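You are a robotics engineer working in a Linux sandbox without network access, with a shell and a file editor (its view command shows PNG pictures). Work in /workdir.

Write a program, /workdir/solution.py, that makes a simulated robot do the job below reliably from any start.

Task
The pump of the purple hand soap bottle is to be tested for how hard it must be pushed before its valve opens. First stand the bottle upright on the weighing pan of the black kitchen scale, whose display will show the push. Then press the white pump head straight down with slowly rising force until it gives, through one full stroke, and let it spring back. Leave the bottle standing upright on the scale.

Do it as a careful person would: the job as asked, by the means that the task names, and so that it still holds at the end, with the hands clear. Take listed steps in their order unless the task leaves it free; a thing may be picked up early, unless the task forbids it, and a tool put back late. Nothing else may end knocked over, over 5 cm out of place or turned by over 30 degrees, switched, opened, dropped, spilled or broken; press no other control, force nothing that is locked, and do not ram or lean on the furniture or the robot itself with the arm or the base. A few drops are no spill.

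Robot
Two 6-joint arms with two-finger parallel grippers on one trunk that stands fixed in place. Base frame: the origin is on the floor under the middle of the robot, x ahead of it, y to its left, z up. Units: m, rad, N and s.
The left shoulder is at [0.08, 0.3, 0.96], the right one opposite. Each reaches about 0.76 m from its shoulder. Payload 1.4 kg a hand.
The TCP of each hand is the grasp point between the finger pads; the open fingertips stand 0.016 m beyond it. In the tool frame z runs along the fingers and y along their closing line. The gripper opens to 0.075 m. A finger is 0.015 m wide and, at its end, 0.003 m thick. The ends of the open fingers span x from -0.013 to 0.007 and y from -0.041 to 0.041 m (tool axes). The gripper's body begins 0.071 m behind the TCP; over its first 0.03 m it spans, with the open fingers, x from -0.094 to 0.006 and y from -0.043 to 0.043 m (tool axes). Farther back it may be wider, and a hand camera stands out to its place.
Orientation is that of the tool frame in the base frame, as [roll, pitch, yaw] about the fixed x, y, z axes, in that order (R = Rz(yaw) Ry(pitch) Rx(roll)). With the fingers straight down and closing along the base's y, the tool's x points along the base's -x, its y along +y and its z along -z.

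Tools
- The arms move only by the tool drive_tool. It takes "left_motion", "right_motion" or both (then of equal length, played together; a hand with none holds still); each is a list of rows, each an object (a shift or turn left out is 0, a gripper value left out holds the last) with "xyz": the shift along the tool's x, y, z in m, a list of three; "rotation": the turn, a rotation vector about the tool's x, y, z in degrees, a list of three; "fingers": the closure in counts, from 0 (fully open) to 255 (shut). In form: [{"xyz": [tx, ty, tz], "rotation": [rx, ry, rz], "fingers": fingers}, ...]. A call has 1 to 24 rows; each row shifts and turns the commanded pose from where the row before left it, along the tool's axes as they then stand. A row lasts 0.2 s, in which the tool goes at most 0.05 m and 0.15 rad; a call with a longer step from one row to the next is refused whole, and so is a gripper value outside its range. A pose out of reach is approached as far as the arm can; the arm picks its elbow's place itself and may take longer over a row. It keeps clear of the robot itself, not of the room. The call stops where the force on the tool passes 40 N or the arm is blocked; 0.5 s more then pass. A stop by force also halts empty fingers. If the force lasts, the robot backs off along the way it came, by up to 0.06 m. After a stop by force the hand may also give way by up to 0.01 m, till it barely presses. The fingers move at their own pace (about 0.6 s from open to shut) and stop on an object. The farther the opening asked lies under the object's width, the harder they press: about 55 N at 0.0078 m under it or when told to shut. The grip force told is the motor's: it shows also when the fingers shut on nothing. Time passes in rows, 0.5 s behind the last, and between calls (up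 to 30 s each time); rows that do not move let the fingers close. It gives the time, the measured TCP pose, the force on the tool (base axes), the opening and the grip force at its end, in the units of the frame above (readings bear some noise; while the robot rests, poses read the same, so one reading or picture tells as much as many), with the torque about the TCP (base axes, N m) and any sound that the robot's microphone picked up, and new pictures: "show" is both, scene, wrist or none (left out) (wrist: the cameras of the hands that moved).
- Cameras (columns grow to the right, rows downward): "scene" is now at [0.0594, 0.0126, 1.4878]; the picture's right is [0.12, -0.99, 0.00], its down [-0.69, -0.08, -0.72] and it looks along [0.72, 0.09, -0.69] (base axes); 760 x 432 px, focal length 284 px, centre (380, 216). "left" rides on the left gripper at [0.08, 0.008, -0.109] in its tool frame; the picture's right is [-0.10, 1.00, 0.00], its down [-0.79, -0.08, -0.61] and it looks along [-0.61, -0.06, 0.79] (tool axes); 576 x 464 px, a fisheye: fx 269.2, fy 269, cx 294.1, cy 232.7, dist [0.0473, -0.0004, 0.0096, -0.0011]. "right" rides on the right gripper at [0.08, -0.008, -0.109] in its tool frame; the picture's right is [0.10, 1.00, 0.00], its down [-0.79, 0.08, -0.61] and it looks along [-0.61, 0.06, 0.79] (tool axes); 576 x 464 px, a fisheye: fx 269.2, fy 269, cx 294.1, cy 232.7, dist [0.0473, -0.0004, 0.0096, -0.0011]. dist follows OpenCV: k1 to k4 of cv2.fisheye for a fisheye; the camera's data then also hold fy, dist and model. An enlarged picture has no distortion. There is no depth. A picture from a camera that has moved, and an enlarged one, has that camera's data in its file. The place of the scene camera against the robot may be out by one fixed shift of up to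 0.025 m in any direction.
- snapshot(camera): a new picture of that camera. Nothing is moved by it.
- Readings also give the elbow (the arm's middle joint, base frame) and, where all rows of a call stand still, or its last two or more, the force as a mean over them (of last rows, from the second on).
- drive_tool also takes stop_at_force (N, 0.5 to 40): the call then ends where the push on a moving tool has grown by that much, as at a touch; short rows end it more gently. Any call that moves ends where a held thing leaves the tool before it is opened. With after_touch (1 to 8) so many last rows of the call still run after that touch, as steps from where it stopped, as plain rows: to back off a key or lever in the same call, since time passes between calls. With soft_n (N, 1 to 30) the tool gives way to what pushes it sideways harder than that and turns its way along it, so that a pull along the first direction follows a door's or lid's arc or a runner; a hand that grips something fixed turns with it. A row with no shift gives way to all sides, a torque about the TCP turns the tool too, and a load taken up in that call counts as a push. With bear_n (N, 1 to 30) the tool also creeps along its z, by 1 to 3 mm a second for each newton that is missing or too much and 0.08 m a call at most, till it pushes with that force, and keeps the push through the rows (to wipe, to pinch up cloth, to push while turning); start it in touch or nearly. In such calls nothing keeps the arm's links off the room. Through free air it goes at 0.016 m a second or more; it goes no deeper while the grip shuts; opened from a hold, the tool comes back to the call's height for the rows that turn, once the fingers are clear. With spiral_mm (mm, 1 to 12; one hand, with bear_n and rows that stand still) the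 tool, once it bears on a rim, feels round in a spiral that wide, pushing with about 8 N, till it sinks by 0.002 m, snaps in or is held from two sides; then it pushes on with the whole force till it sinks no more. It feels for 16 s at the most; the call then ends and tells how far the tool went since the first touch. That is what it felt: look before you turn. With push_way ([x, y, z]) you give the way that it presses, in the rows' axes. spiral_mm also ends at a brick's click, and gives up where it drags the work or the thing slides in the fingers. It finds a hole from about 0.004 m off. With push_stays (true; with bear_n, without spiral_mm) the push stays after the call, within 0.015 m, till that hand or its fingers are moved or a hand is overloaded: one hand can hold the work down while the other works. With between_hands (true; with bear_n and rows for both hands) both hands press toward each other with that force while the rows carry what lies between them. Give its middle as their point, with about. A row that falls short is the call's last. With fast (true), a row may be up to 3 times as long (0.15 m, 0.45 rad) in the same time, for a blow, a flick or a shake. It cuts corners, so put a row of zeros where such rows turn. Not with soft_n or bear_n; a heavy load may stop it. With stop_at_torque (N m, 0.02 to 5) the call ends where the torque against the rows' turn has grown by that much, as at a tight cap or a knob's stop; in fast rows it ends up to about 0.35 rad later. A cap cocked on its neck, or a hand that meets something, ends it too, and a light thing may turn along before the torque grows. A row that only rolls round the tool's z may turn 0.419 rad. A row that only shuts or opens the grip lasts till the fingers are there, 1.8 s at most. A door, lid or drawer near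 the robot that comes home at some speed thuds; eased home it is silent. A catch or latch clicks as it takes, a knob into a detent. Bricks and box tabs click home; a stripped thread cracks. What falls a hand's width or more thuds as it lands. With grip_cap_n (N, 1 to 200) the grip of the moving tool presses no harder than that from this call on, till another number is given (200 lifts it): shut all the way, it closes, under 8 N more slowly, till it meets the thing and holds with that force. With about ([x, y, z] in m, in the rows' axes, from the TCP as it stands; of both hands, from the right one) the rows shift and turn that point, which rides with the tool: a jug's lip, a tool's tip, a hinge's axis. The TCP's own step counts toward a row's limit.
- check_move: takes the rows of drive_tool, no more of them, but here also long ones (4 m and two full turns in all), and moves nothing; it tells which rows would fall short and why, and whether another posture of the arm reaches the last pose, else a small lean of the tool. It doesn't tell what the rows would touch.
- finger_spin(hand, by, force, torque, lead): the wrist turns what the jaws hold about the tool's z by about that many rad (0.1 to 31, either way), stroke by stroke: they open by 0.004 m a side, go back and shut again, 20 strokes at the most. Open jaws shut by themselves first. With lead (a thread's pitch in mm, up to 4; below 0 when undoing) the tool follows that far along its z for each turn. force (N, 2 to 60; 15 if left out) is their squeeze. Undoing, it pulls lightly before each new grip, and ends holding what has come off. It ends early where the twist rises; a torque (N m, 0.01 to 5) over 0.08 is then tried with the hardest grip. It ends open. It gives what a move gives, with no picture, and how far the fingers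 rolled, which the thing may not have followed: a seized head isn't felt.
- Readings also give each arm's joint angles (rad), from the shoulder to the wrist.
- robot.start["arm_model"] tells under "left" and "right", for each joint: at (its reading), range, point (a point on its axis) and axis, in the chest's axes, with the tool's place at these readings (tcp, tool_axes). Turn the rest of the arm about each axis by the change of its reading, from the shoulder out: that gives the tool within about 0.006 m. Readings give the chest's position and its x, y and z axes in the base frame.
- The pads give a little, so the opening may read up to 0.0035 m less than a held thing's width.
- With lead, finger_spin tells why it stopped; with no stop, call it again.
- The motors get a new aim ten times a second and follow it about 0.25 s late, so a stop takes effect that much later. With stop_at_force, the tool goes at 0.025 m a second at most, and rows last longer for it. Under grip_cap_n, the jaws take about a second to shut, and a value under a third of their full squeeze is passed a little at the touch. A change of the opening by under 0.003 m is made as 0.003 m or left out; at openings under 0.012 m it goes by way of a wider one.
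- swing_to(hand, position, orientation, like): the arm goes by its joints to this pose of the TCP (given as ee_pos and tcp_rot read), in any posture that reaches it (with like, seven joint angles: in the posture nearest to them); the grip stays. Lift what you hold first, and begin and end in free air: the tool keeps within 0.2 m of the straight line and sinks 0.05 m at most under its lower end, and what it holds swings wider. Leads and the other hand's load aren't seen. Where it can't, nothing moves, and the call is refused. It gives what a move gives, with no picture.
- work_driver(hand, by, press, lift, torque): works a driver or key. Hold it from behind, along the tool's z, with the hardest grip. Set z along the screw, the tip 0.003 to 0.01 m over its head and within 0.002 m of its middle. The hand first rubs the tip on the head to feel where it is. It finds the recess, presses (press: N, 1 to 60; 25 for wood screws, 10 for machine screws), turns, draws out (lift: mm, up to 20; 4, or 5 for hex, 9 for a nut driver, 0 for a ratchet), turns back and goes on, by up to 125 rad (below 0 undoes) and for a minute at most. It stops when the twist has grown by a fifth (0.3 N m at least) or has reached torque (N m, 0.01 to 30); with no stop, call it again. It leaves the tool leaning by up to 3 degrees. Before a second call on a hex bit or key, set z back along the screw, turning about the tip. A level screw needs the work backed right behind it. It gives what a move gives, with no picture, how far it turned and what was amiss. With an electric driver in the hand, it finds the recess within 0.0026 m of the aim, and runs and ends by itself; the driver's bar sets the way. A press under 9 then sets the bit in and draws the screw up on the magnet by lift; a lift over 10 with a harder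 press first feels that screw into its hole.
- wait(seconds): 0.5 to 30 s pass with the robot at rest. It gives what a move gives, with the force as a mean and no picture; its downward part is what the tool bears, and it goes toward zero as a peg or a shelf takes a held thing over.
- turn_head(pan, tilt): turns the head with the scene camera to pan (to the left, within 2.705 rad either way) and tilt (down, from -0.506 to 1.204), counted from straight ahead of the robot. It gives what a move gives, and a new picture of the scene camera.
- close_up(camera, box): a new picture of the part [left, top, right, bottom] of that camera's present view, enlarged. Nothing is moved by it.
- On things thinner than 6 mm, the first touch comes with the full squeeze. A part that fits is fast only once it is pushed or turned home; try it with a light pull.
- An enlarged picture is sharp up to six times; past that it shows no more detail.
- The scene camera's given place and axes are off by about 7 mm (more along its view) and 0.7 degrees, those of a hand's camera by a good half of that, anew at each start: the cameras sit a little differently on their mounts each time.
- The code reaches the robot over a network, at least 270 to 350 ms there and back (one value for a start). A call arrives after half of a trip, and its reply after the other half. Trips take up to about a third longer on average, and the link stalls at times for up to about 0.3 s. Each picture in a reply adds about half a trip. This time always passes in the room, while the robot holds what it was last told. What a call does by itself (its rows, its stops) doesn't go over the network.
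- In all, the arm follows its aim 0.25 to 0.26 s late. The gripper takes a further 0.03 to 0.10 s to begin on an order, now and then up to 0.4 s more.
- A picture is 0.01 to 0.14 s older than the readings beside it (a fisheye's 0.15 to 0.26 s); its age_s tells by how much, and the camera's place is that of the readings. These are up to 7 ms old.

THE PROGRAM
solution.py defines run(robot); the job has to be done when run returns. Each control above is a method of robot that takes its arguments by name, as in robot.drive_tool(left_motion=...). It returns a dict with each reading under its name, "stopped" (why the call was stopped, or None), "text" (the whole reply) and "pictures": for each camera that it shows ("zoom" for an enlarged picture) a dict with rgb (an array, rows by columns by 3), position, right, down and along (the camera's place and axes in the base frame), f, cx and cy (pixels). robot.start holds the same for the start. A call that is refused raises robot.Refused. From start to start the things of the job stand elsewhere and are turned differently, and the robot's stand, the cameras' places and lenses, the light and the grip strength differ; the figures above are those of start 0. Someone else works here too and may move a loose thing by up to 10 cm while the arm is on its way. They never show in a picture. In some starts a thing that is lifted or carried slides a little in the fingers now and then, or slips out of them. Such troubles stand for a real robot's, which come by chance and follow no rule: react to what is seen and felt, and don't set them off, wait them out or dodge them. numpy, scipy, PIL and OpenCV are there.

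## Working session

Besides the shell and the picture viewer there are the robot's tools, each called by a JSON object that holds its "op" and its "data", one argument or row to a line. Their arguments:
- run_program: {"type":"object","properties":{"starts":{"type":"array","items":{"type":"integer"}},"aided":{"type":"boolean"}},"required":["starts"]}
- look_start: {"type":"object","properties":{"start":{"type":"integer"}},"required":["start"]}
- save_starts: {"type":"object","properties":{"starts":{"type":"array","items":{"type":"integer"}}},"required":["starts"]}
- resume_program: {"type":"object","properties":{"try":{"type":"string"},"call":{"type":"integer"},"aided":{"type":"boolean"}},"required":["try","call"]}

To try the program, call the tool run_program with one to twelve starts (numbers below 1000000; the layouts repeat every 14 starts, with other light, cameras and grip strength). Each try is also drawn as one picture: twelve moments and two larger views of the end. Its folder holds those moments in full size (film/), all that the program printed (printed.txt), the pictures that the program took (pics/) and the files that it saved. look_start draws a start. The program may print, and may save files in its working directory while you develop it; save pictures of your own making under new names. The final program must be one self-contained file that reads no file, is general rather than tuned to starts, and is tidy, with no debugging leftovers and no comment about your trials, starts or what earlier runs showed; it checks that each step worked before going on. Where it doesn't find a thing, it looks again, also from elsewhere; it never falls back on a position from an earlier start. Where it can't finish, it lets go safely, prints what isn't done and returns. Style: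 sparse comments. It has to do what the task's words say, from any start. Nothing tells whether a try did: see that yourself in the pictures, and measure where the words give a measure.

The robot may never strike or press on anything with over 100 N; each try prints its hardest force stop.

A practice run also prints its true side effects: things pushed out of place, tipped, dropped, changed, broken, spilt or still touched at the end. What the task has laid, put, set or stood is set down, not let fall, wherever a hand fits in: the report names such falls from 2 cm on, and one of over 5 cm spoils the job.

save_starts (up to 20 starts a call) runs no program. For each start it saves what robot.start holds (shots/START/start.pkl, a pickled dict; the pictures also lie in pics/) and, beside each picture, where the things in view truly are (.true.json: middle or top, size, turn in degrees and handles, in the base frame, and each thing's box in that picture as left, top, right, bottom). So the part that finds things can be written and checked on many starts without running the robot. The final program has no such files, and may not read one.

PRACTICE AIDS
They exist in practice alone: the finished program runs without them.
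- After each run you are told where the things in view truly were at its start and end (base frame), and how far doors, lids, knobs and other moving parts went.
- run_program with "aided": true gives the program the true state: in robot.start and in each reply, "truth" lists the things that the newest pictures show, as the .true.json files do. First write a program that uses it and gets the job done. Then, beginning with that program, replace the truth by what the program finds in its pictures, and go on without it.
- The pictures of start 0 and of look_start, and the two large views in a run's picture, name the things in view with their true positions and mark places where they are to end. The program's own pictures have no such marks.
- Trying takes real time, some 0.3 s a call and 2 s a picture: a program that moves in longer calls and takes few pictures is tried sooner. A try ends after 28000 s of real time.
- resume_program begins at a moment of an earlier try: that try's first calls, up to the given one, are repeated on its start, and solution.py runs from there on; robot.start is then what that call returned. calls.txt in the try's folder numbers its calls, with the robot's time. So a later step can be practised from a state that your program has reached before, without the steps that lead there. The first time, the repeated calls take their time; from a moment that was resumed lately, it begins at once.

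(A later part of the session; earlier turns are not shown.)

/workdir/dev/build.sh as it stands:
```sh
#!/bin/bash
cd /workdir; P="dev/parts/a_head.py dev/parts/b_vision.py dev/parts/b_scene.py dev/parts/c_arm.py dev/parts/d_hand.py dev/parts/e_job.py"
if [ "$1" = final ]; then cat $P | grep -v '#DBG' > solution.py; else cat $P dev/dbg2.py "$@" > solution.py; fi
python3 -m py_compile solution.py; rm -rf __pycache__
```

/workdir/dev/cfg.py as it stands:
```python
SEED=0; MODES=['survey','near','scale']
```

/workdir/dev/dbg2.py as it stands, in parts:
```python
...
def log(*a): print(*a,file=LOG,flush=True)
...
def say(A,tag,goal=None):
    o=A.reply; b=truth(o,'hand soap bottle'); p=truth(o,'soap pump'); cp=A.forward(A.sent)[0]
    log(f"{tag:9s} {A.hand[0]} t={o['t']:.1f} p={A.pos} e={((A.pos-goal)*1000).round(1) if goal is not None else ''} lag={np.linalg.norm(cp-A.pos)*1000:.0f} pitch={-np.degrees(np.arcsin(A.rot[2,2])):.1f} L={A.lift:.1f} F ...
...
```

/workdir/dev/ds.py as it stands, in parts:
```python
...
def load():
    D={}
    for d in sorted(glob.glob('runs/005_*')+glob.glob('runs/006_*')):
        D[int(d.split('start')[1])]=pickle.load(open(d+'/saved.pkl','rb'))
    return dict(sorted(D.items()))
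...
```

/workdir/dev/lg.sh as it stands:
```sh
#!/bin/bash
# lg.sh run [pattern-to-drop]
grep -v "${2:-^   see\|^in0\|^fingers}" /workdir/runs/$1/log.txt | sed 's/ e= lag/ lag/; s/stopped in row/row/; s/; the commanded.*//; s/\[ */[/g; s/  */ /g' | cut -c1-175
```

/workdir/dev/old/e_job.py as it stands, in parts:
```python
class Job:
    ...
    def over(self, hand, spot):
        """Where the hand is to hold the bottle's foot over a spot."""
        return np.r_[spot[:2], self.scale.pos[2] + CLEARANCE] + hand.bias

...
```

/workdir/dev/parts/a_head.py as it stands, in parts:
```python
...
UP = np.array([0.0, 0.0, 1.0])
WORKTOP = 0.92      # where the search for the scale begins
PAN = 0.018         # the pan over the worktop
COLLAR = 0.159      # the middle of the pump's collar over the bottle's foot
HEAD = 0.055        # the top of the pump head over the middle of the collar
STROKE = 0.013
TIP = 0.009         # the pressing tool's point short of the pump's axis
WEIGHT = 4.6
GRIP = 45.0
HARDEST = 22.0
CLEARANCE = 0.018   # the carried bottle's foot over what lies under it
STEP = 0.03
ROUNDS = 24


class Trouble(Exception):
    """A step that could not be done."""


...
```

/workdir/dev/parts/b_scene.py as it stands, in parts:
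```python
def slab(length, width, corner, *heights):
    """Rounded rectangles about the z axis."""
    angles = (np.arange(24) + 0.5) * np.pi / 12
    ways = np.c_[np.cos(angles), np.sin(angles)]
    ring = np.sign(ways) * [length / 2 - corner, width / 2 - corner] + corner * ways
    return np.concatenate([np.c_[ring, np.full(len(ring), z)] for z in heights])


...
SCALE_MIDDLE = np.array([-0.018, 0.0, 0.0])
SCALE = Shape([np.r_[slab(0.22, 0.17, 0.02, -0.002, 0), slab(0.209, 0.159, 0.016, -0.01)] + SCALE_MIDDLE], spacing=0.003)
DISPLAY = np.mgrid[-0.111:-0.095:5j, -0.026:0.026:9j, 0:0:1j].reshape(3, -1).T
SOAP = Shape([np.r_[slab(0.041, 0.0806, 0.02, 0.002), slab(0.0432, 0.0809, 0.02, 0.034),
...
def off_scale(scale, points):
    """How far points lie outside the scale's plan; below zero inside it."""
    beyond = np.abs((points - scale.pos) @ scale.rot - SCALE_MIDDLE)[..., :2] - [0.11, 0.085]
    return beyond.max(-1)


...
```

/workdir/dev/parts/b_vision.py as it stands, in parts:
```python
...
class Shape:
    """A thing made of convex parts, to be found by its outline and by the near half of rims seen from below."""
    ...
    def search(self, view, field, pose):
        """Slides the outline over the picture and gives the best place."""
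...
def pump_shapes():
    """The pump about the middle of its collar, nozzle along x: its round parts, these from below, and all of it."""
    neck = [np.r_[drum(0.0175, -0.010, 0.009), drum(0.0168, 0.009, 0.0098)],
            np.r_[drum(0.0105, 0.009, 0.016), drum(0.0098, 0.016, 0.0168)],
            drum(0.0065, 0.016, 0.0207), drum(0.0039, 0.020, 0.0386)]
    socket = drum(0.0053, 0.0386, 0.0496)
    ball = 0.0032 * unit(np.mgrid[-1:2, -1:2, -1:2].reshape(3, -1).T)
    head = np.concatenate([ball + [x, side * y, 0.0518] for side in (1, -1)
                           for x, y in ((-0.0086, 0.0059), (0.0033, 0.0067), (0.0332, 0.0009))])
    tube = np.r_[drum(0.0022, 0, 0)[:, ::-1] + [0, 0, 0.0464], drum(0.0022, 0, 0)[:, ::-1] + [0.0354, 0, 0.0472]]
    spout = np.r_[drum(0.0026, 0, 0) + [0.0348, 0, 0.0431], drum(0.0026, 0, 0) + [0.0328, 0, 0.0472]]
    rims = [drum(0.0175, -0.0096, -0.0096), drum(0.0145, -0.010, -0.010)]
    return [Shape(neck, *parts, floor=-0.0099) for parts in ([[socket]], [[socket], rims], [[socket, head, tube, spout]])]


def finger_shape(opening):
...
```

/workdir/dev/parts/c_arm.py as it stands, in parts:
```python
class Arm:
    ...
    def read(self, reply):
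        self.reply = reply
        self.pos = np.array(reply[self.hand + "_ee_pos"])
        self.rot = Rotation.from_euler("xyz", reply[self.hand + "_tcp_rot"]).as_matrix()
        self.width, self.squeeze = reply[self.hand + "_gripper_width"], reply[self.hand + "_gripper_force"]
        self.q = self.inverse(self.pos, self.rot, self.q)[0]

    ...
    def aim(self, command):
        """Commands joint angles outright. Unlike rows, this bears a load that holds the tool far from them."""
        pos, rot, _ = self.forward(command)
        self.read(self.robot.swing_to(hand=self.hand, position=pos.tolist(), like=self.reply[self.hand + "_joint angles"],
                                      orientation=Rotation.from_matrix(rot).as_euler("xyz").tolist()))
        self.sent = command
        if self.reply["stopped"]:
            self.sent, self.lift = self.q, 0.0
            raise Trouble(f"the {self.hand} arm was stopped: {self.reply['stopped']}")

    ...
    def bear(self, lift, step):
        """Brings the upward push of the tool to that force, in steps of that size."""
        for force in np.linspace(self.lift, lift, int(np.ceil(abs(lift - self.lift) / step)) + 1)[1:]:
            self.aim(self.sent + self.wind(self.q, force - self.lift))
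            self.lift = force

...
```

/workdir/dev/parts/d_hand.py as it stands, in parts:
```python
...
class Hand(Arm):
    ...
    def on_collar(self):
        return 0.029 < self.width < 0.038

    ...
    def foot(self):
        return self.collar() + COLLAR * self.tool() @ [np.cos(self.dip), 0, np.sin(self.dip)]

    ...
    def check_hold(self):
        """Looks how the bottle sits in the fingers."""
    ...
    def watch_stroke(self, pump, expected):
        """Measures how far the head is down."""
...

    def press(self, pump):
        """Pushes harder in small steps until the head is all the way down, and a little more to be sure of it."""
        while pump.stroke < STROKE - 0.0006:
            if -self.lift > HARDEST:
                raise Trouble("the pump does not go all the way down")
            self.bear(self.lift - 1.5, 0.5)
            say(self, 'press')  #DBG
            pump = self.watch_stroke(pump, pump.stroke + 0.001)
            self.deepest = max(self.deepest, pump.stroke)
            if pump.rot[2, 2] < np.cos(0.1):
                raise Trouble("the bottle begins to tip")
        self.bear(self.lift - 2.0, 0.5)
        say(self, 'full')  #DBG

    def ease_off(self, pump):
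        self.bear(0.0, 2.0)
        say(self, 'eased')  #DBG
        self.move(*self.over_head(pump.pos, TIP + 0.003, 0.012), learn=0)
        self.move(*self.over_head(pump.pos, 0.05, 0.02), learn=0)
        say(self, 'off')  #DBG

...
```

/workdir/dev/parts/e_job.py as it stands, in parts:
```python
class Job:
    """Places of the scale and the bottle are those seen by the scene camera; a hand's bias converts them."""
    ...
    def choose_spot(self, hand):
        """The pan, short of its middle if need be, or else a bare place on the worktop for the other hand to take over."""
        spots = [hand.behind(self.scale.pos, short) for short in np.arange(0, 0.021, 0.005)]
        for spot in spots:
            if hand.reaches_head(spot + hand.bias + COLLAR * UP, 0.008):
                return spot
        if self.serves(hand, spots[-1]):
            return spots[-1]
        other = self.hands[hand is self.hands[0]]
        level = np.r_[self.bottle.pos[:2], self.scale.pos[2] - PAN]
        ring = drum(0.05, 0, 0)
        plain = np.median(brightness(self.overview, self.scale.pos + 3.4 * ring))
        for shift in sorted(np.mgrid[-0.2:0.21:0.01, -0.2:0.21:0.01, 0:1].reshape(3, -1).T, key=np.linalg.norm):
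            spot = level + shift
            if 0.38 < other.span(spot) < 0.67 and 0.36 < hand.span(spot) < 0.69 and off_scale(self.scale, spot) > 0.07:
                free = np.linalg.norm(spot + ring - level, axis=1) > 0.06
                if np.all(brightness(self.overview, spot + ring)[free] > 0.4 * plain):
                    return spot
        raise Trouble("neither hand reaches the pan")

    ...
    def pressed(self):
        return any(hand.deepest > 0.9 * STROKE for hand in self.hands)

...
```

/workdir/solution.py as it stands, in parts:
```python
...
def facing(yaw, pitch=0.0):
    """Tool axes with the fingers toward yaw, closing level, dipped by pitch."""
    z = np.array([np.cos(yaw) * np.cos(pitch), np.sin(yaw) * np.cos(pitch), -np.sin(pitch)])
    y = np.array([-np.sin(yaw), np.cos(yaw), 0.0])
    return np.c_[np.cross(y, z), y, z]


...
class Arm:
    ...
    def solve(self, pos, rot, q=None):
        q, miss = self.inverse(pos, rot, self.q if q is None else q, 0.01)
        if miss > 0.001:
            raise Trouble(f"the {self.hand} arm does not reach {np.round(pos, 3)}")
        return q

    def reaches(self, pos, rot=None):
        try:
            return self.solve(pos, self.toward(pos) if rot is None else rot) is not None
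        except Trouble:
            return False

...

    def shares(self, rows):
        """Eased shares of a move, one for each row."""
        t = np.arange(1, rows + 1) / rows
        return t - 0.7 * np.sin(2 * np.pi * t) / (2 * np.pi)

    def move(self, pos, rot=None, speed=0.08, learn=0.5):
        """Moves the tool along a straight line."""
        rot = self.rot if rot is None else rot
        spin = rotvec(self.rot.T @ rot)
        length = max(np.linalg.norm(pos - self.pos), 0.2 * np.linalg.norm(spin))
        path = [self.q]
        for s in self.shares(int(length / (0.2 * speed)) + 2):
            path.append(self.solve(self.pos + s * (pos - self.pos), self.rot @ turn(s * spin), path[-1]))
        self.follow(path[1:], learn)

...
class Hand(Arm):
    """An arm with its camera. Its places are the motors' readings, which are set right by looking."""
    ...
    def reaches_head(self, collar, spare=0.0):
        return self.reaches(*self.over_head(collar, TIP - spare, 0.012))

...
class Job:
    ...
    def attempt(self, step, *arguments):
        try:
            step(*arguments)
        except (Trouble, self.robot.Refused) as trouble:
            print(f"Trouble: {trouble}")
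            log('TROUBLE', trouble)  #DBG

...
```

```bash
cd /workdir; python3 - <<'E'
import glob,re,numpy as np
for f in sorted(glob.glob('runs/03[69]_*/log.txt')+glob.glob('runs/04*/log.txt')):
    L=None;seq=[];up=[];on=False
    for l in open(f):
        if l.startswith('press'): L=float(re.search(r'L=(\S+)',l)[1]); on=True
        if l.startswith('eased'): on=False
        if l.startswith('   stroke'):
            (seq if on else up).append(float(l.split()[1]))
    print(f[5:16],' '.join(f'{s:.1f}' for s in seq),'| up',up,'L',L)
E
```

```text
036_start18 0.1 2.2 3.5 4.8 6.7 7.9 9.4 10.9 12.8 | up [1.1] L -13.5
036_start21 -0.8 0.6 2.4 3.9 5.0 6.8 8.0 10.4 11.2 12.5 | up [0.4] L -15.0
036_start23 0.7 2.4 3.8 5.0 6.4 8.1 9.7 11.4 13.0 | up [0.0] L -13.5
039_start24 -0.0 1.3 3.7 4.7 6.5 7.5 8.7 10.6 12.0 12.5 | up [0.1] L -15.0
039_start25 -0.4 0.8 2.1 3.6 5.3 7.3 8.7 10.7 11.9 12.4 | up [0.3] L -15.0
039_start26 0.3 1.1 3.0 4.4 6.4 8.4 9.6 10.8 12.7 | up [0.4] L -13.5
039_start27 0.7 2.7 4.2 5.5 7.2 8.9 10.3 12.2 13.1 | up [0.4] L -13.5
039_start28 0.4 1.7 3.2 4.6 6.0 7.9 9.2 10.7 12.2 13.0 | up [0.0] L -15.0
039_start29 0.3 1.7 3.4 5.0 6.0 7.1 9.3 11.1 12.3 13.1 | up [0.4] L -15.0
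039_start31 0.0 1.4 2.8 5.0 5.9 7.8 9.0 10.4 12.1 12.6 | up [-0.2] L -15.0
040_start32 0.2 1.8 3.4 4.8 6.9 8.1 9.6 11.5 12.8 | up [0.2] L -13.5
040_start33 0.2 2.1 3.6 5.3 6.7 8.2 9.6 11.0 12.5 | up [0.2] L -13.5
040_start34 0.3 1.7 3.4 5.3 6.5 8.6 9.7 11.4 12.5 | up [0.0] L -13.5
040_start35 0.2 1.6 3.1 4.4 6.2 7.3 9.0 10.3 12.1 13.1 | up [0.2] L -15.0
040_start36 -0.0 1.0 3.0 4.3 5.4 6.8 8.6 9.9 11.9 12.9 | up [0.1] L -15.0
040_start37 0.4 2.0 3.1 4.9 6.6 8.0 9.8 11.3 12.8 | up [0.2] L -13.5
040_start38 0.2 1.7 3.1 4.9 6.2 7.9 9.3 10.6 12.6 | up [-0.1] L -13.5
040_start39 0.3 1.9 3.4 4.8 6.5 8.1 9.5 11.2 12.6 | up [0.3] L -13.5
040_start40 0.6 2.1 3.3 5.3 7.0 8.5 10.1 11.3 13.0 | up [0.1] L -13.5
040_start41 0.5 2.3 3.6 4.9 6.5 7.9 9.4 11.2 13.0 | up [0.3] L -13.5
040_start42 0.5 1.5 3.1 4.5 6.1 7.5 9.3 10.7 12.1 13.0 | up [0.1] L -15.0
040_start43 0.4 1.3 2.7 4.7 6.1 7.5 9.1 11.4 13.1 | up [0.5] L -13.5
041_start44 0.6 2.1 3.9 5.6 6.8 8.6 9.7 11.2 13.0 | up [-0.0] L -13.5
041_start45 -0.5 0.3 2.8 3.8 5.2 6.7 8.3 9.9 11.6 12.3 12.3 12.4 12.4 | up [-0.3] L -19.5
041_start46 0.1 1.1 3.3 4.4 5.8 7.8 8.0 10.2 11.0 12.0 13.0 | up [-0.0] L -16.5
041_start47 0.1 2.1 3.8 5.1 6.8 8.0 9.4 10.7 12.4 13.0 | up [0.1] L -15.0
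041_start48 -0.0 2.2 3.2 4.8 6.7 8.0 9.4 11.1 12.5 | up [-0.2] L -13.5
041_start49 0.2 1.8 3.4 4.5 5.8 7.7 9.5 11.2 12.6 | up [0.2] L -13.5
041_start50 0.2 1.6 3.4 4.5 6.1 7.7 9.0 10.5 12.2 12.8 | up [-0.2] L -15.0
041_start51 1.0 2.6 3.9 5.7 7.4 9.0 10.8 12.0 13.2 | up [0.3] L -13.5
041_start52 -0.5 1.1 2.5 4.4 5.5 7.7 8.7 10.1 12.0 12.7 | up [-0.5] L -15.0
041_start53 0.4 2.1 3.7 5.2 6.5 8.2 9.1 10.7 12.0 12.6 | up [0.4] L -15.0
041_start54 0.1 1.6 3.1 4.9 6.2 7.6 9.6 10.8 12.2 12.9 | up [0.1] L -15.0
041_start55 0.4 1.9 3.4 5.0 6.2 7.6 9.4 10.5 12.1 13.0 | up [0.2] L -15.0
042_start32 0.5 1.6 3.7 5.1 6.2 8.2 9.3 10.8 12.2 12.8 | up [0.1] L -15.0
042_start33 0.2 1.8 3.2 4.6 6.4 8.0 9.2 10.9 12.7 | up [0.2] L -13.5
042_start34 -0.5 1.2 2.4 4.2 5.8 7.5 8.6 10.2 11.8 12.6 | up [-0.2] L -15.0
042_start36 0.5 1.9 3.6 5.0 6.7 7.9 9.2 10.8 12.4 | up [0.2] L -13.5
042_start38 0.3 1.9 3.4 5.1 7.1 7.9 9.6 11.5 12.6 | up [0.0] L -13.5
042_start39 0.5 1.9 3.3 4.8 7.1 8.4 9.8 11.0 12.6 | up [0.3] L -13.5
042_start40 0.3 1.4 3.3 4.2 6.0 7.4 8.9 10.3 12.7 | up [0.2] L -13.5
042_start42 0.1 1.0 2.5 3.8 5.8 7.0 8.6 9.8 11.7 12.9 | up [0.2] L -15.0
042_start44 0.1 1.5 2.9 4.8 6.2 7.7 9.3 10.8 12.5 | up [0.5] L -13.5
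042_start45 -0.5 1.0 2.5 4.5 5.9 7.3 8.7 10.5 12.1 12.3 12.3 12.3 12.4 10.7 10.1 10.9 | up [-0.4] L -21.0
```

```bash
cd /workdir; python3 - <<'E'
p='dev/parts/d_hand.py'; s=open(p).read()
old=s[s.index("    def press(self, pump):"):s.index("    def ease_off(self, pump):")]
new='''    def press(self, pump):
        """Pushes harder in small steps until the head is at its stop, and a little more to be sure of it."""
        sinking = True
        while pump.stroke < (STROKE - 0.0006 if sinking else NEARLY_DOWN):
            if -self.lift > HARDEST:
                raise Trouble("the pump does not go all the way down")
            self.bear(self.lift - 1.5, 0.5)
            say(self, 'press')  #DBG
            before, pump = pump.stroke, self.watch_stroke(pump, pump.stroke + 0.001)
            sinking, self.deepest = pump.stroke > before + 0.0005, max(self.deepest, pump.stroke)
            if pump.rot[2, 2] < np.cos(0.1):
                raise Trouble("the bottle begins to tip")
        self.bear(self.lift - 2.0, 0.5)
        say(self, 'full')  #DBG

'''
s=s.replace(old,new); open(p,'w').write(s)
p='dev/parts/e_job.py'; s=open(p).read()
s=s.replace("hand.deepest > 0.9 * STROKE","hand.deepest >= NEARLY_DOWN"); open(p,'w').write(s)
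p='dev/parts/a_head.py'; s=open(p).read()
s=s.replace("STROKE = 0.013\n","STROKE = 0.013\nNEARLY_DOWN = 0.0115\n").replace("HARDEST = 22.0","HARDEST = 19.0"); open(p,'w').write(s)
E
cat > dev/inj_drop.py <<'E'
def run(robot):
    rng=np.random.default_rng(int(abs(robot.start['left_ee_pos'][0]*1e4+robot.start['right_ee_pos'][1]*1e5+robot.start['left_contact_force'][0]*77))+SEED)
    at=rng.uniform(*RANGE)
    job=Job(robot); state={'n':0}
    for hand in job.hands:
        def wrap(hand,s0=None):
            s0=hand.shift_bottle
            def shift(way,most,learn=0.5):
                if not state['n'] and hand.on_collar():
                    o=off_scale(job.scale,hand.foot()-hand.bias)
                    if o-at<0.03:
                        state['n']=1
                        s0(way*[1,1,0],max(o-at,0.001),learn)
                        print('INJECT drop at',round(off_scale(job.scale,hand.foot()-hand.bias),3)); log('INJECT')
                        hand.read(robot.drive_tool(**{hand.hand+'_motion':[{'fingers':100}]}))
                        hand.read(robot.drive_tool(**{hand.hand+'_motion':[{'fingers':255}]}))
                        say(hand,'dropped')
                        return hand.check_hold()
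                s0(way,most,learn)
            hand.shift_bottle=shift
        wrap(hand)
    job.run()
E
echo "SEED=0; RANGE=(-0.01,0.045); ROUNDS=5" > dev/cfg.py; dev/build.sh dev/cfg.py dev/inj_drop.py
```

```text
(no output)
```

{"op": "run_program", "data": {
  "starts": [32,33,36,38,39,45],
  "aided": true
}}

```text
start 32: the program ran to its end; ended at 228 s after 168 calls; force stops 0; side effects: none; picture: runs/043_start32/film.png
truly, at the start (base frame, m): hand soap bottle middle [0.6, 0.019, 0.997], turned -90.0 degrees; kitchen scale pan top [0.618, 0.239, 0.932], turned -90.0 degrees; soap pump middle [0.603, 0.011, 1.121], slid to -0.0 (shut 0.0, open 0.013); kitchen scale tare button middle [0.514, 0.184, 0.933], slid to -0.0 (shut 0.0, open 0.002); disposal switch middle [0.318, -0.42, 0.78], turned to -6.0 degrees (shut -6.0, open 6.0); kitchen scale middle [0.6, 0.239, 0.923], turned -90.0 degrees; soap pump collar middle [0.6, 0.019, 1.009], turned -90.0 degrees
truly, at the end (base frame, m): hand soap bottle middle [0.611, 0.236, 1.015], turned -56.0 degrees; kitchen scale pan top [0.618, 0.239, 0.932], turned -90.0 degrees; soap pump middle [0.617, 0.231, 1.139], slid to -0.0 (shut 0.0, open 0.013); soap pump collar middle [0.611, 0.236, 1.027], turned -56.0 degrees; kitchen scale tare button middle [0.514, 0.184, 0.933], slid to -0.0 (shut 0.0, open 0.002); disposal switch middle [0.318, -0.42, 0.78], turned to -6.0 degrees (shut -6.0, open 6.0); kitchen scale middle [0.6, 0.239, 0.923], turned -90.0 degrees; spray button middle [0.664, -0.633, 1.156], slid to -0.0 (shut 0.0, open 0.003); spray head middle [0.683, -0.644, 1.15], slid to -0.0 (shut 0.0, open 0.07)
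truly, parts that move: soap pump slides from 0 (shut) to 13 (open) mm: -0 at the start, -0 to 13 on the way, -0 at the end; kitchen scale tare button slides from 0 (shut) to 2 (open) mm: -0 at the start, -0 to -0 on the way, -0 at the end; disposal switch turns from -6 (shut) to 6 (open) degrees: -6 at the start, -6 to -6 on the way, -6 at the end; spray button slides from 0 (shut) to 3 (open) mm: -0 at the start, -0 to -0 on the way, -0 at the end; spray head slides from 0 (shut) to 70 (open) mm: -0 at the start, -0 to -0 on the way, -0 at the end
INJECT drop at 0.021
Trouble: the bottle has slipped out of the fingers
Done

start 33: the program ran to its end; ended at 220 s after 169 calls; force stops 0; side effects: none; picture: runs/043_start33/film.png
truly, at the start (base frame, m): hand soap bottle middle [0.542, -0.13, 0.997], turned -90.0 degrees; kitchen scale pan top [0.56, 0.09, 0.932], turned -90.0 degrees; soap pump middle [0.545, -0.138, 1.121], slid to -0.0 (shut 0.0, open 0.013); disposal switch middle [0.368, -0.42, 0.78], turned to -6.0 degrees (shut -6.0, open 6.0); kitchen scale tare button middle [0.456, 0.035, 0.933], slid to -0.0 (shut 0.0, open 0.002); kitchen scale middle [0.542, 0.09, 0.923], turned -90.0 degrees; left base unit door middle [0.384, 0.281, 0.521], turned to 0.0 degrees (shut 0.0, open 108.0); soap pump collar middle [0.542, -0.13, 1.009], turned -90.0 degrees
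truly, at the end (base frame, m): hand soap bottle middle [0.557, 0.094, 1.015], turned -68.0 degrees; kitchen scale pan top [0.56, 0.091, 0.932], turned -90.0 degrees; soap pump middle [0.562, 0.088, 1.139], slid to -0.0 (shut 0.0, open 0.013); disposal switch middle [0.368, -0.42, 0.78], turned to -6.0 degrees (shut -6.0, open 6.0); soap pump collar middle [0.557, 0.094, 1.027], turned -68.0 degrees
truly, parts that move: soap pump slides from 0 (shut) to 13 (open) mm: -0 at the start, -0 to 13 on the way, -0 at the end; disposal switch turns from -6 (shut) to 6 (open) degrees: -6 at the start, -6 to -6 on the way, -6 at the end; kitchen scale tare button slides from 0 (shut) to 2 (open) mm: -0 at the start, -0 to -0 on the way, -0 at the end; left base unit door turns from 0 (shut) to 108 (open) degrees: 0 at the start, 0 to 0 on the way, 0 at the end
INJECT drop at 0.03
Trouble: the bottle has slipped out of the fingers
Done

start 36: the program ran to its end; ended at 172 s after 136 calls; force stops 0; side effects: none; picture: runs/043_start36/film.png
truly, at the start (base frame, m): hand soap bottle middle [0.6, -0.203, 0.997], turned -90.0 degrees; kitchen scale pan top [0.618, 0.017, 0.932], turned -90.0 degrees; soap pump middle [0.603, -0.211, 1.121], slid to -0.0 (shut 0.0, open 0.013); disposal switch middle [0.318, -0.42, 0.78], turned to -6.0 degrees (shut -6.0, open 6.0); kitchen scale tare button middle [0.514, -0.038, 0.933], slid to -0.0 (shut 0.0, open 0.002); kitchen scale middle [0.6, 0.017, 0.923], turned -90.0 degrees; soap pump collar middle [0.6, -0.203, 1.009], turned -90.0 degrees
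truly, at the end (base frame, m): hand soap bottle middle [0.6, -0.009, 1.015], turned -33.0 degrees; kitchen scale pan top [0.618, 0.017, 0.932], turned -90.0 degrees; soap pump middle [0.608, -0.011, 1.139], slid to -0.0 (shut 0.0, open 0.013); disposal switch middle [0.318, -0.42, 0.78], turned to -6.0 degrees (shut -6.0, open 6.0); spray button middle [0.664, -0.633, 1.156], slid to -0.0 (shut 0.0, open 0.003); spray head middle [0.683, -0.644, 1.15], slid to -0.0 (shut 0.0, open 0.07)
truly, parts that move: soap pump slides from 0 (shut) to 13 (open) mm: -0 at the start, -0 to 13 on the way, -0 at the end; disposal switch turns from -6 (shut) to 6 (open) degrees: -6 at the start, -6 to -6 on the way, -6 at the end; kitchen scale tare button slides from 0 (shut) to 2 (open) mm: -0 at the start, -0 to -0 on the way, -0 at the end; spray button slides from 0 (shut) to 3 (open) mm: -0 at the start, -0 to -0 on the way, -0 at the end; spray head slides from 0 (shut) to 70 (open) mm: -0 at the start, -0 to -0 on the way, -0 at the end
INJECT drop at -0.003
Done

start 38: the program ran to its end; ended at 220 s after 136 calls; force stops 0; side effects: hand soap tipped; picture: runs/043_start38/film.png
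truly, at the start (base frame, m): hand soap bottle middle [0.6, 0.052, 0.997], turned -90.0 degrees; kitchen scale pan top [0.618, 0.272, 0.932], turned -90.0 degrees; soap pump middle [0.603, 0.044, 1.121], slid to -0.0 (shut 0.0, open 0.013); kitchen scale tare button middle [0.514, 0.217, 0.933], slid to -0.0 (shut 0.0, open 0.002); disposal switch middle [0.318, -0.42, 0.78], turned to -6.0 degrees (shut -6.0, open 6.0); kitchen scale middle [0.6, 0.272, 0.923], turned -90.0 degrees; soap pump collar middle [0.6, 0.052, 1.009], turned -90.0 degrees
truly, at the end (base frame, m): hand soap bottle middle [0.557, 0.031, 0.937], turned 0.0 degrees; kitchen scale pan top [0.618, 0.272, 0.932], turned -90.0 degrees; soap pump middle [0.564, -0.093, 0.934], slid to -0.0 (shut 0.0, open 0.013); kitchen scale tare button middle [0.514, 0.217, 0.933], slid to -0.0 (shut 0.0, open 0.002); kitchen scale middle [0.6, 0.272, 0.923], turned -90.0 degrees; spray button middle [0.664, -0.633, 1.156], slid to -0.0 (shut 0.0, open 0.003)
truly, parts that move: soap pump slides from 0 (shut) to 13 (open) mm: -0 at the start, -0 to -0 on the way, -0 at the end; kitchen scale tare button slides from 0 (shut) to 2 (open) mm: -0 at the start, -0 to -0 on the way, -0 at the end; disposal switch turns from -6 (shut) to 6 (open) degrees: -6 at the start, -6 to -6 on the way, -6 at the end; spray button slides from 0 (shut) to 3 (open) mm: -0 at the start, -0 to -0 on the way, -0 at the end
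INJECT drop at -0.006
Trouble: the bottle has slipped out of the fingers
Trouble: the pump is not found on the bottle
Trouble: the pump is not found on the bottle
Trouble: the pump is not found on the bottle
Trouble: the pump is not found on the bottle
Not done: the bottle is not seen standing on the pan; the pump has not been pressed through a full stroke; the pump was not seen to spring back

start 39: the program ran to its end; ended at 291 s after 204 calls; force stops 0; side effects: none; picture: runs/043_start39/film.png
truly, at the start (base frame, m): hand soap bottle middle [0.542, -0.08, 0.997], turned -90.0 degrees; kitchen scale pan top [0.56, 0.14, 0.932], turned -90.0 degrees; soap pump middle [0.545, -0.088, 1.121], slid to -0.0 (shut 0.0, open 0.013); disposal switch middle [0.368, -0.37, 0.78], turned to -6.0 degrees (shut -6.0, open 6.0); kitchen scale tare button middle [0.456, 0.085, 0.933], slid to -0.0 (shut 0.0, open 0.002); kitchen scale middle [0.542, 0.14, 0.923], turned -90.0 degrees; left base unit door middle [0.384, 0.331, 0.521], turned to 0.0 degrees (shut 0.0, open 108.0); soap pump collar middle [0.542, -0.08, 1.009], turned -90.0 degrees
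truly, at the end (base frame, m): hand soap bottle middle [0.553, 0.138, 1.015], turned -43.0 degrees; soap pump middle [0.56, 0.135, 1.139], slid to -0.0 (shut 0.0, open 0.013); soap pump collar middle [0.553, 0.138, 1.027], turned -43.0 degrees; disposal switch middle [0.368, -0.37, 0.78], turned to -6.0 degrees (shut -6.0, open 6.0); kitchen scale tare button middle [0.456, 0.085, 0.933], slid to -0.0 (shut 0.0, open 0.002); kitchen scale middle [0.542, 0.14, 0.923], turned -90.0 degrees
truly, parts that move: soap pump slides from 0 (shut) to 13 (open) mm: -0 at the start, -0 to 13 on the way, -0 at the end; disposal switch turns from -6 (shut) to 6 (open) degrees: -6 at the start, -6 to -6 on the way, -6 at the end; kitchen scale tare button slides from 0 (shut) to 2 (open) mm: -0 at the start, -0 to -0 on the way, -0 at the end; left base unit door turns from 0 (shut) to 108 (open) degrees: 0 at the start, 0 to 0 on the way, 0 at the end
INJECT drop at 0.035
Trouble: the bottle has slipped out of the fingers
Done

start 45: the program ran to its end; ended at 160 s after 130 calls; force stops 0; side effects: none; picture: runs/043_start45/film.png
truly, at the start (base frame, m): hand soap bottle middle [0.6, 0.13, 0.997], turned -90.0 degrees; kitchen scale pan top [0.618, 0.35, 0.932], turned -90.0 degrees; soap pump middle [0.603, 0.122, 1.121], slid to -0.0 (shut 0.0, open 0.013); kitchen scale tare button middle [0.514, 0.295, 0.933], slid to -0.0 (shut 0.0, open 0.002); disposal switch middle [0.318, -0.32, 0.78], turned to -6.0 degrees (shut -6.0, open 6.0); kitchen scale middle [0.6, 0.35, 0.923], turned -90.0 degrees; soap pump collar middle [0.6, 0.13, 1.009], turned -90.0 degrees
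truly, at the end (base frame, m): hand soap bottle middle [0.612, 0.327, 1.015], turned -12.0 degrees; kitchen scale pan top [0.618, 0.35, 0.932], turned -90.0 degrees; soap pump middle [0.62, 0.328, 1.139], slid to -0.0 (shut 0.0, open 0.013); kitchen scale tare button middle [0.514, 0.295, 0.933], slid to -0.0 (shut 0.0, open 0.002); soap pump collar middle [0.612, 0.327, 1.027], turned -12.0 degrees; disposal switch middle [0.318, -0.32, 0.78], turned to -6.0 degrees (shut -6.0, open 6.0); spray button middle [0.664, -0.533, 1.156], slid to -0.0 (shut 0.0, open 0.003); kitchen scale middle [0.6, 0.35, 0.923], turned -90.0 degrees; spray head middle [0.683, -0.544, 1.15], slid to -0.0 (shut 0.0, open 0.07)
truly, parts that move: soap pump slides from 0 (shut) to 13 (open) mm: -0 at the start, -0 to 13 on the way, -0 at the end; kitchen scale tare button slides from 0 (shut) to 2 (open) mm: -0 at the start, -0 to -0 on the way, -0 at the end; disposal switch turns from -6 (shut) to 6 (open) degrees: -6 at the start, -6 to -6 on the way, -6 at the end; spray head slides from 0 (shut) to 70 (open) mm: -0 at the start, -0 to -0 on the way, -0 at the end; spray button slides from 0 (shut) to 3 (open) mm: -0 at the start, -0 to -0 on the way, -0 at the end
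INJECT drop at -0.001
Done
```

```bash
cd /workdir; for s in 32 33 36 38 39 45; do echo == $s; dev/lg.sh 043_start$s | sed 's/ lag=[0-9]*//; s/ e=\[[^]]*\]//; s/ L=.* w=/ w=/' | awk '/^INJECT/{p=1} p' | grep -v "^press\|^ stroke\|^ov\|^unload\|^track\|^scale" | head -9 | cut -c1-130; done
```

```text
== 32
INJECT
dropped l t=55.8 p=[0.5895 0.131 1.1888] pitch=-13.8 w=0.0 | ([0.598, 0.092, 0.997], -73.0, 0) -0.0 
open l t=58.4 p=[0.59 0.1322 1.1855] pitch=-13.0 w=0.0749 | ([0.598, 0.092, 0.997], -73.0, 0) -0.0 
TROUBLE the bottle has slipped out of the fingers
bottle [0.5874 0.0937 0.9385] [-19. -146. -18.] 16 0.64
near l t=73.7 p=[0.3947 0.1656 1.1097] pitch=-4.5 w=0.0749 | ([0.598, 0.092, 0.997], -73.0, 0) -0.0 
bottle [0.5872 0.0937 0.9385] [-20. -146. -18.] 16 0.66
grip l t=94.3 p=[0.5841 0.0895 1.1002] pitch=-5.7 w=0.033 | ([0.598, 0.092, 0.997], -73.0, 0) -0.0 
 held [-0.7 -0.3 -3.4] 0.72 [-2.5 0. ]
== 33
INJECT
dropped l t=57.6 p=[0.5595 -0.0197 1.1669] pitch=-7.5 w=0.0 | ([0.543, -0.072, 0.997], -82.0, 0) -0.0 
open l t=60.0 p=[0.5593 -0.0199 1.1652] pitch=-7.1 w=0.075 | ([0.543, -0.072, 0.997], -82.0, 0) -0.0 
TROUBLE the bottle has slipped out of the fingers
bottle [0.5629 -0.0575 0.9205] [-15. -166. -18.] 11 0.59
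near l t=76.6 p=[0.3939 0.0512 1.0801] pitch=2.2 w=0.075 | ([0.543, -0.072, 0.997], -82.0, 0) -0.0 
bottle [0.5627 -0.0574 0.9205] [-15. -166. -18.] 10 0.56
grip l t=94.2 p=[0.5538 -0.0716 1.0734] pitch=-0.8 w=0.0329 | ([0.543, -0.072, 0.997], -82.0, 0) -0.0 
 held [0.9 -0.6 -4.6] 0.73 [-3.3 -0.4]
== 36
INJECT
dropped r t=53.1 p=[0.6094 -0.0582 1.1426] pitch=-5.7 w=0.0095 | ([0.617, -0.059, 1.017], -38.0, 5) -0.0 
 held [30.4 1.4 6.3] 0.69 [-9.8 0.3]
step r t=55.4 p=[0.5906 -0.0678 1.1458] pitch=-11.1 w=0.0095 | ([0.608, -0.061, 1.019], -37.0, 0) -0.0 
step r t=56.4 p=[0.5865 -0.0694 1.1545] pitch=-12.6 w=0.0111 | ([0.601, -0.062, 1.027], -38.0, 2) -0.0 
 held [30.9 3.1 2.3] 0.7 [-14.3 -9.8]
step r t=60.4 p=[0.5922 -0.0424 1.158 ] pitch=-13.0 w=0.0099 | ([0.6, -0.038, 1.031], -35.0, 5) -0.0 
step r t=61.4 p=[0.6002 -0.0125 1.153 ] pitch=-12.1 w=0.0099 | ([0.606, -0.009, 1.026], -33.0, 6) -0.0 
step r t=62.4 p=[0.5986 -0.0119 1.1447] pitch=-13.0 w=0.0099 | ([0.606, -0.008, 1.018], -33.0, 5) -0.0 
== 38
INJECT
dropped l t=57.0 p=[0.619 0.1948 1.1522] pitch=-7.4 w=0.0 | ([0.55, 0.031, 0.939], 0.0, 93) -0.0 
open l t=61.3 p=[0.6188 0.1951 1.1485] pitch=-6.5 w=0.0746 | ([0.557, 0.031, 0.937], 0.0, 92) -0.0 
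TROUBLE the bottle has slipped out of the fingers
bottle [0.5546 0.0968 0.907 ] [-68. -198. -18.] -1 0.24
bottle [0.5571 0.0957 0.9025] [-71. -200. -18.] -1 0.27
near l t=80.0 p=[0.375 0.1564 1.0742] pitch=1.3 w=0.0746 | ([0.557, 0.031, 0.937], 0.0, 92) -0.0 
bottle [0.5573 0.0955 0.9025] [-71. -200. -18.] 0 0.27
near l t=84.8 p=[0.392 0.148 1.0727] pitch=2.0 w=0.0746 | ([0.557, 0.031, 0.937], 0.0, 92) -0.0 
== 39
INJECT
dropped l t=65.7 p=[0.5417 0.0212 1.1759] pitch=-12.6 w=0.0 | ([0.537, 0.001, 0.997], -83.0, 0) -0.0 
open l t=69.4 p=[0.5421 0.0213 1.1675] pitch=-10.7 w=0.0749 | ([0.537, 0.001, 0.997], -83.0, 0) -0.0 
TROUBLE the bottle has slipped out of the fingers
bottle [0.5497 0.0106 0.9153] [-19. -140. -18.] 12 0.59
near l t=85.5 p=[0.3606 0.1104 1.1002] pitch=-3.2 w=0.0749 | ([0.537, 0.001, 0.997], -83.0, 0) -0.0 
bottle [0.5491 0.0106 0.9153] [-20. -141. -18.] 6 0.59
grip l t=111.0 p=[0.5327 -0.0024 1.092 ] pitch=-2.3 w=0.0327 | ([0.537, 0.0, 0.997], -83.0, 0) -0.0 
 held [-0.7 -0.1 -3.7] 0.68 [-0.7 0.1]
== 45
INJECT
dropped l t=53.1 p=[0.6214 0.268 1.1394] pitch=-5.7 w=0.0182 | ([0.626, 0.271, 1.016], -18.0, 2) -0.0 
 held [37.6 1.7 3.1] 0.74 [-3.6 -0. ]
step l t=55.3 p=[0.6344 0.2676 1.1532] pitch=-2.0 w=0.0182 | ([0.631, 0.27, 1.028], -18.0, 4) -0.0 
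step l t=56.3 p=[0.6273 0.2962 1.1536] pitch=-1.4 w=0.0182 | ([0.623, 0.299, 1.028], -15.0, 4) -0.0 
step l t=57.3 p=[0.6188 0.3254 1.1543] pitch=-1.5 w=0.0179 | ([0.615, 0.326, 1.028], -12.0, 4) -0.0 
step l t=58.4 p=[0.6185 0.3232 1.1428] pitch=-1.4 w=0.0179 | ([0.614, 0.326, 1.019], -12.0, 3) -0.0 
step l t=59.3 p=[0.6175 0.3254 1.1411] pitch=-2.1 w=0.0179 | ([0.615, 0.326, 1.017], -12.0, 3) -0.0 
open l t=64.5 p=[0.6178 0.3253 1.1392] pitch=-2.0 w=0.075 | ([0.612, 0.327, 1.015], -12.0, 0) -0.0 
```

View /workdir/runs/043_start38/film.png

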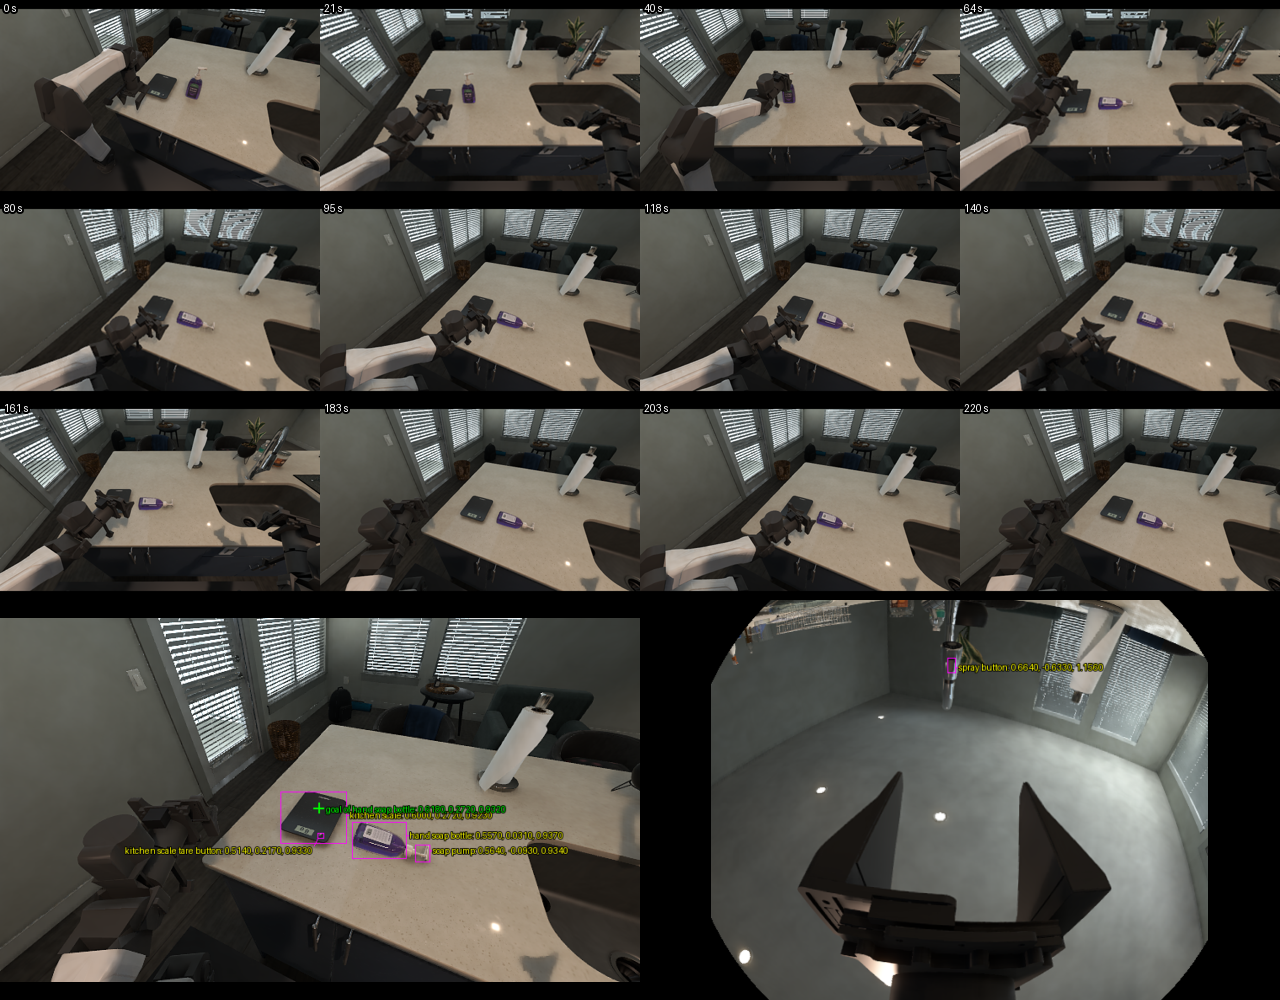

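```bash
cd /workdir; dev/build.sh final; cp solution.py dev/fin.py; ls shots | head -30 | tr '\n' ' '; cat > dev/r1.py <<'E'
import pickle,sys,numpy as np
sys.path.insert(0,'dev')
import fin as S
class R: pass
r=R(); r.start=pickle.load(open('shots/1/start.pkl','rb'))
h=S.Hand(r,'left')
rot=S.facing(0.45); h.q=h.solve(np.r_[(h.shoulder+0.27*rot[:,2])[:2],1.14],rot)
print(h.shoulder,h.limits)
for name,f in (('grasp top',lambda p:h.reaches(p+[0,0,1.073])),('grasp pan',lambda p:h.reaches(p+[0,0,1.109])),('press',lambda p:h.reaches_head(p+[0,0,1.091]))):
    for ang in (-0.9,-0.3,0.3):
        ok=[s for s in np.arange(0.15,0.85,0.005) if f(np.r_[h.shoulder[:2]+s*np.array([np.cos(ang),np.sin(ang)]),0])]
        print(name,ang,min(ok).round(3),max(ok).round(3))
E
python3 dev/r1.py
```

```text
0 1 10 11 12 13 14 15 16 17 18 19 2 3 4 5 6 7 8 9 [0.06  0.3   0.919] [[-2.58309  3.01942]
 [-1.53589  2.05949]
 [ 0.03491  3.05433]
 [-1.53589  1.53589]
 [ 0.03491  3.10669]
 [-2.05949  2.05949]]
grasp top -0.9 0.205 0.75
grasp top -0.3 0.205 0.75
grasp top 0.3 0.205 0.75
grasp pan -0.9 0.185 0.74
grasp pan -0.3 0.175 0.74
grasp pan 0.3 0.175 0.74
press -0.9 0.15 0.71
press -0.3 0.15 0.71
press 0.3 0.15 0.71
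```

```bash
cd /workdir; python3 - <<'E'
p='dev/parts/a_head.py'; s=open(p).read()
old=s[s.index("WORKTOP ="):s.index("class Trouble")]
new='''WORKTOP = 0.92      # where the search for the scale begins
PAN = 0.018         # the pan over the worktop
COLLAR = 0.159      # the middle of the pump's collar over the bottle's foot
HEAD = 0.055        # the top of the pump head over the middle of the collar
STROKE = 0.013
NEARLY_DOWN = 0.0115
TIP = 0.009         # the pressing tool's point short of the pump's axis
CLEARANCE = 0.018   # the carried bottle's foot over what lies under it
STEP = 0.03
BOTTLE_WEIGHT = 4.6
GRIP_FORCE = 45.0
HARDEST_PUSH = 19.0
ROUNDS = 24


'''
s=s.replace(old,new); open(p,'w').write(s)
import re
for p in ('c_arm','d_hand','e_job'):
    p=f'dev/parts/{p}.py'; s=open(p).read()
    s=re.sub(r'\bWEIGHT\b','BOTTLE_WEIGHT',s); s=re.sub(r'\bGRIP\b','GRIP_FORCE',s); s=re.sub(r'\bHARDEST\b','HARDEST_PUSH',s)
    s=s.replace("except (Trouble, self.robot.Refused) as trouble:","except (Trouble, self.robot.Refused, ValueError, cv2.error) as trouble:")
    if 'c_arm' in p:
        old=s[s.index("    def shares(self, rows):"):s.index("    def move(self, pos")]
        s=s.replace(old,'').replace("self.shares(","eased(")
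        s='''def eased(rows):
    """Shares of a move that starts and ends gently, one for each row."""
    t = np.arange(1, rows + 1) / rows
    return t - 0.7 * np.sin(2 * np.pi * t) / (2 * np.pi)


'''+s
    open(p,'w').write(s)
E
dev/build.sh final; python3 - <<'E'
import ast,re
src=open('/workdir/solution.py').read(); t=ast.parse(src)
names=[n.name for n in ast.walk(t) if isinstance(n,(ast.FunctionDef,ast.ClassDef))]+[x.id for n in t.body if isinstance(n,ast.Assign) for tt in n.targets for x in ast.walk(tt) if isinstance(x,ast.Name)]
print('once:',[n for n in set(names) if len(re.findall(r'\b'+n+r'\b',src))<2])
print('attrs once:',[a for a in set(re.findall(r'self\.(\w+)',src)) if len(re.findall(r'\.'+a+r'\b',src))<2 and not re.search(r'def '+a,src)])
for f in ast.walk(t):
    if isinstance(f,ast.FunctionDef):
        st={n.id for n in ast.walk(f) if isinstance(n,ast.Name) and isinstance(n.ctx,ast.Store)}|{a.arg for a in f.args.args}
        ld={n.id for n in ast.walk(f) if isinstance(n,ast.Name) and isinstance(n.ctx,ast.Load)}
        u=st-ld-{'_'}
        if u: print('unused in',f.name,u)
L=src.split('\n'); print(len(L),max(map(len,L)),[i+1 for i,l in enumerate(L) if len(l)>120])
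print([i+1 for i,l in enumerate(L) if re.match(r'(def|class) ',l) and (L[i-1] or L[i-2])], '\n\n\n\n' in src)
E
grep -n "#" solution.py
```

```text
once: []
attrs once: ['STIFFNESS']
954 123 [235, 305, 449, 829]
[] False
9:WORKTOP = 0.92      # where the search for the scale begins
10:PAN = 0.018         # the pan over the worktop
11:COLLAR = 0.159      # the middle of the pump's collar over the bottle's foot
12:HEAD = 0.055        # the top of the pump head over the middle of the collar
15:TIP = 0.009         # the pressing tool's point short of the pump's axis
16:CLEARANCE = 0.018   # the carried bottle's foot over what lies under it
303:# The scale about the middle of its pan, display toward -x; the soap about the bottle's foot, wide along y.
```

```bash
cd /workdir; for n in 235 305 449 829; do sed -n ${n}p solution.py; done; python3 - <<'E'
def sub(p,a,b):
    p='/workdir/dev/parts/'+p; s=open(p).read(); assert a in s,a; open(p,'w').write(s.replace(a,b))
sub('b_vision.py',"""    return [Shape(neck, *parts, floor=-0.0099) for parts in ([[socket]], [[socket], rims], [[socket, head, tube, spout]])]
""","""    return [Shape(neck, *parts, floor=-0.0099)
            for parts in ([[socket]], [[socket], rims], [[socket, head, tube, spout]])]
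""")
sub('b_scene.py',"""slab(0.209, 0.159, 0.016, -0.01)] + SCALE_MIDDLE], spacing=0.003)""","""slab(0.209, 0.159, 0.016, -0.01)] + SCALE_MIDDLE],
              spacing=0.003)""")
sub('c_arm.py','''        self.read(self.robot.swing_to(hand=self.hand, position=pos.tolist(), like=self.reply[self.hand + "_joint angles"],
                                      orientation=Rotation.from_matrix(rot).as_euler("xyz").tolist()))''',
'''        self.read(self.robot.swing_to(hand=self.hand, position=pos.tolist(),
                                      orientation=Rotation.from_matrix(rot).as_euler("xyz").tolist(),
                                      like=self.reply[self.hand + "_joint angles"]))''')
sub('e_job.py','"""The pan, short of its middle if need be, or else a bare place on the worktop for the other hand to take over."""','"""The pan, short of its middle if need be, or else a bare place where the other hand can take over."""')
E
dev/build.sh final; awk 'length>120' solution.py; md5sum solution.py; cp solution.py dev/final_a.py
```

```text
    return [Shape(neck, *parts, floor=-0.0099) for parts in ([[socket]], [[socket], rims], [[socket, head, tube, spout]])]
SCALE = Shape([np.r_[slab(0.22, 0.17, 0.02, -0.002, 0), slab(0.209, 0.159, 0.016, -0.01)] + SCALE_MIDDLE], spacing=0.003)
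        self.read(self.robot.swing_to(hand=self.hand, position=pos.tolist(), like=self.reply[self.hand + "_joint angles"],
        """The pan, short of its middle if need be, or else a bare place on the worktop for the other hand to take over."""
89e39445ead4035250bef9c6d12a1261  solution.py
```

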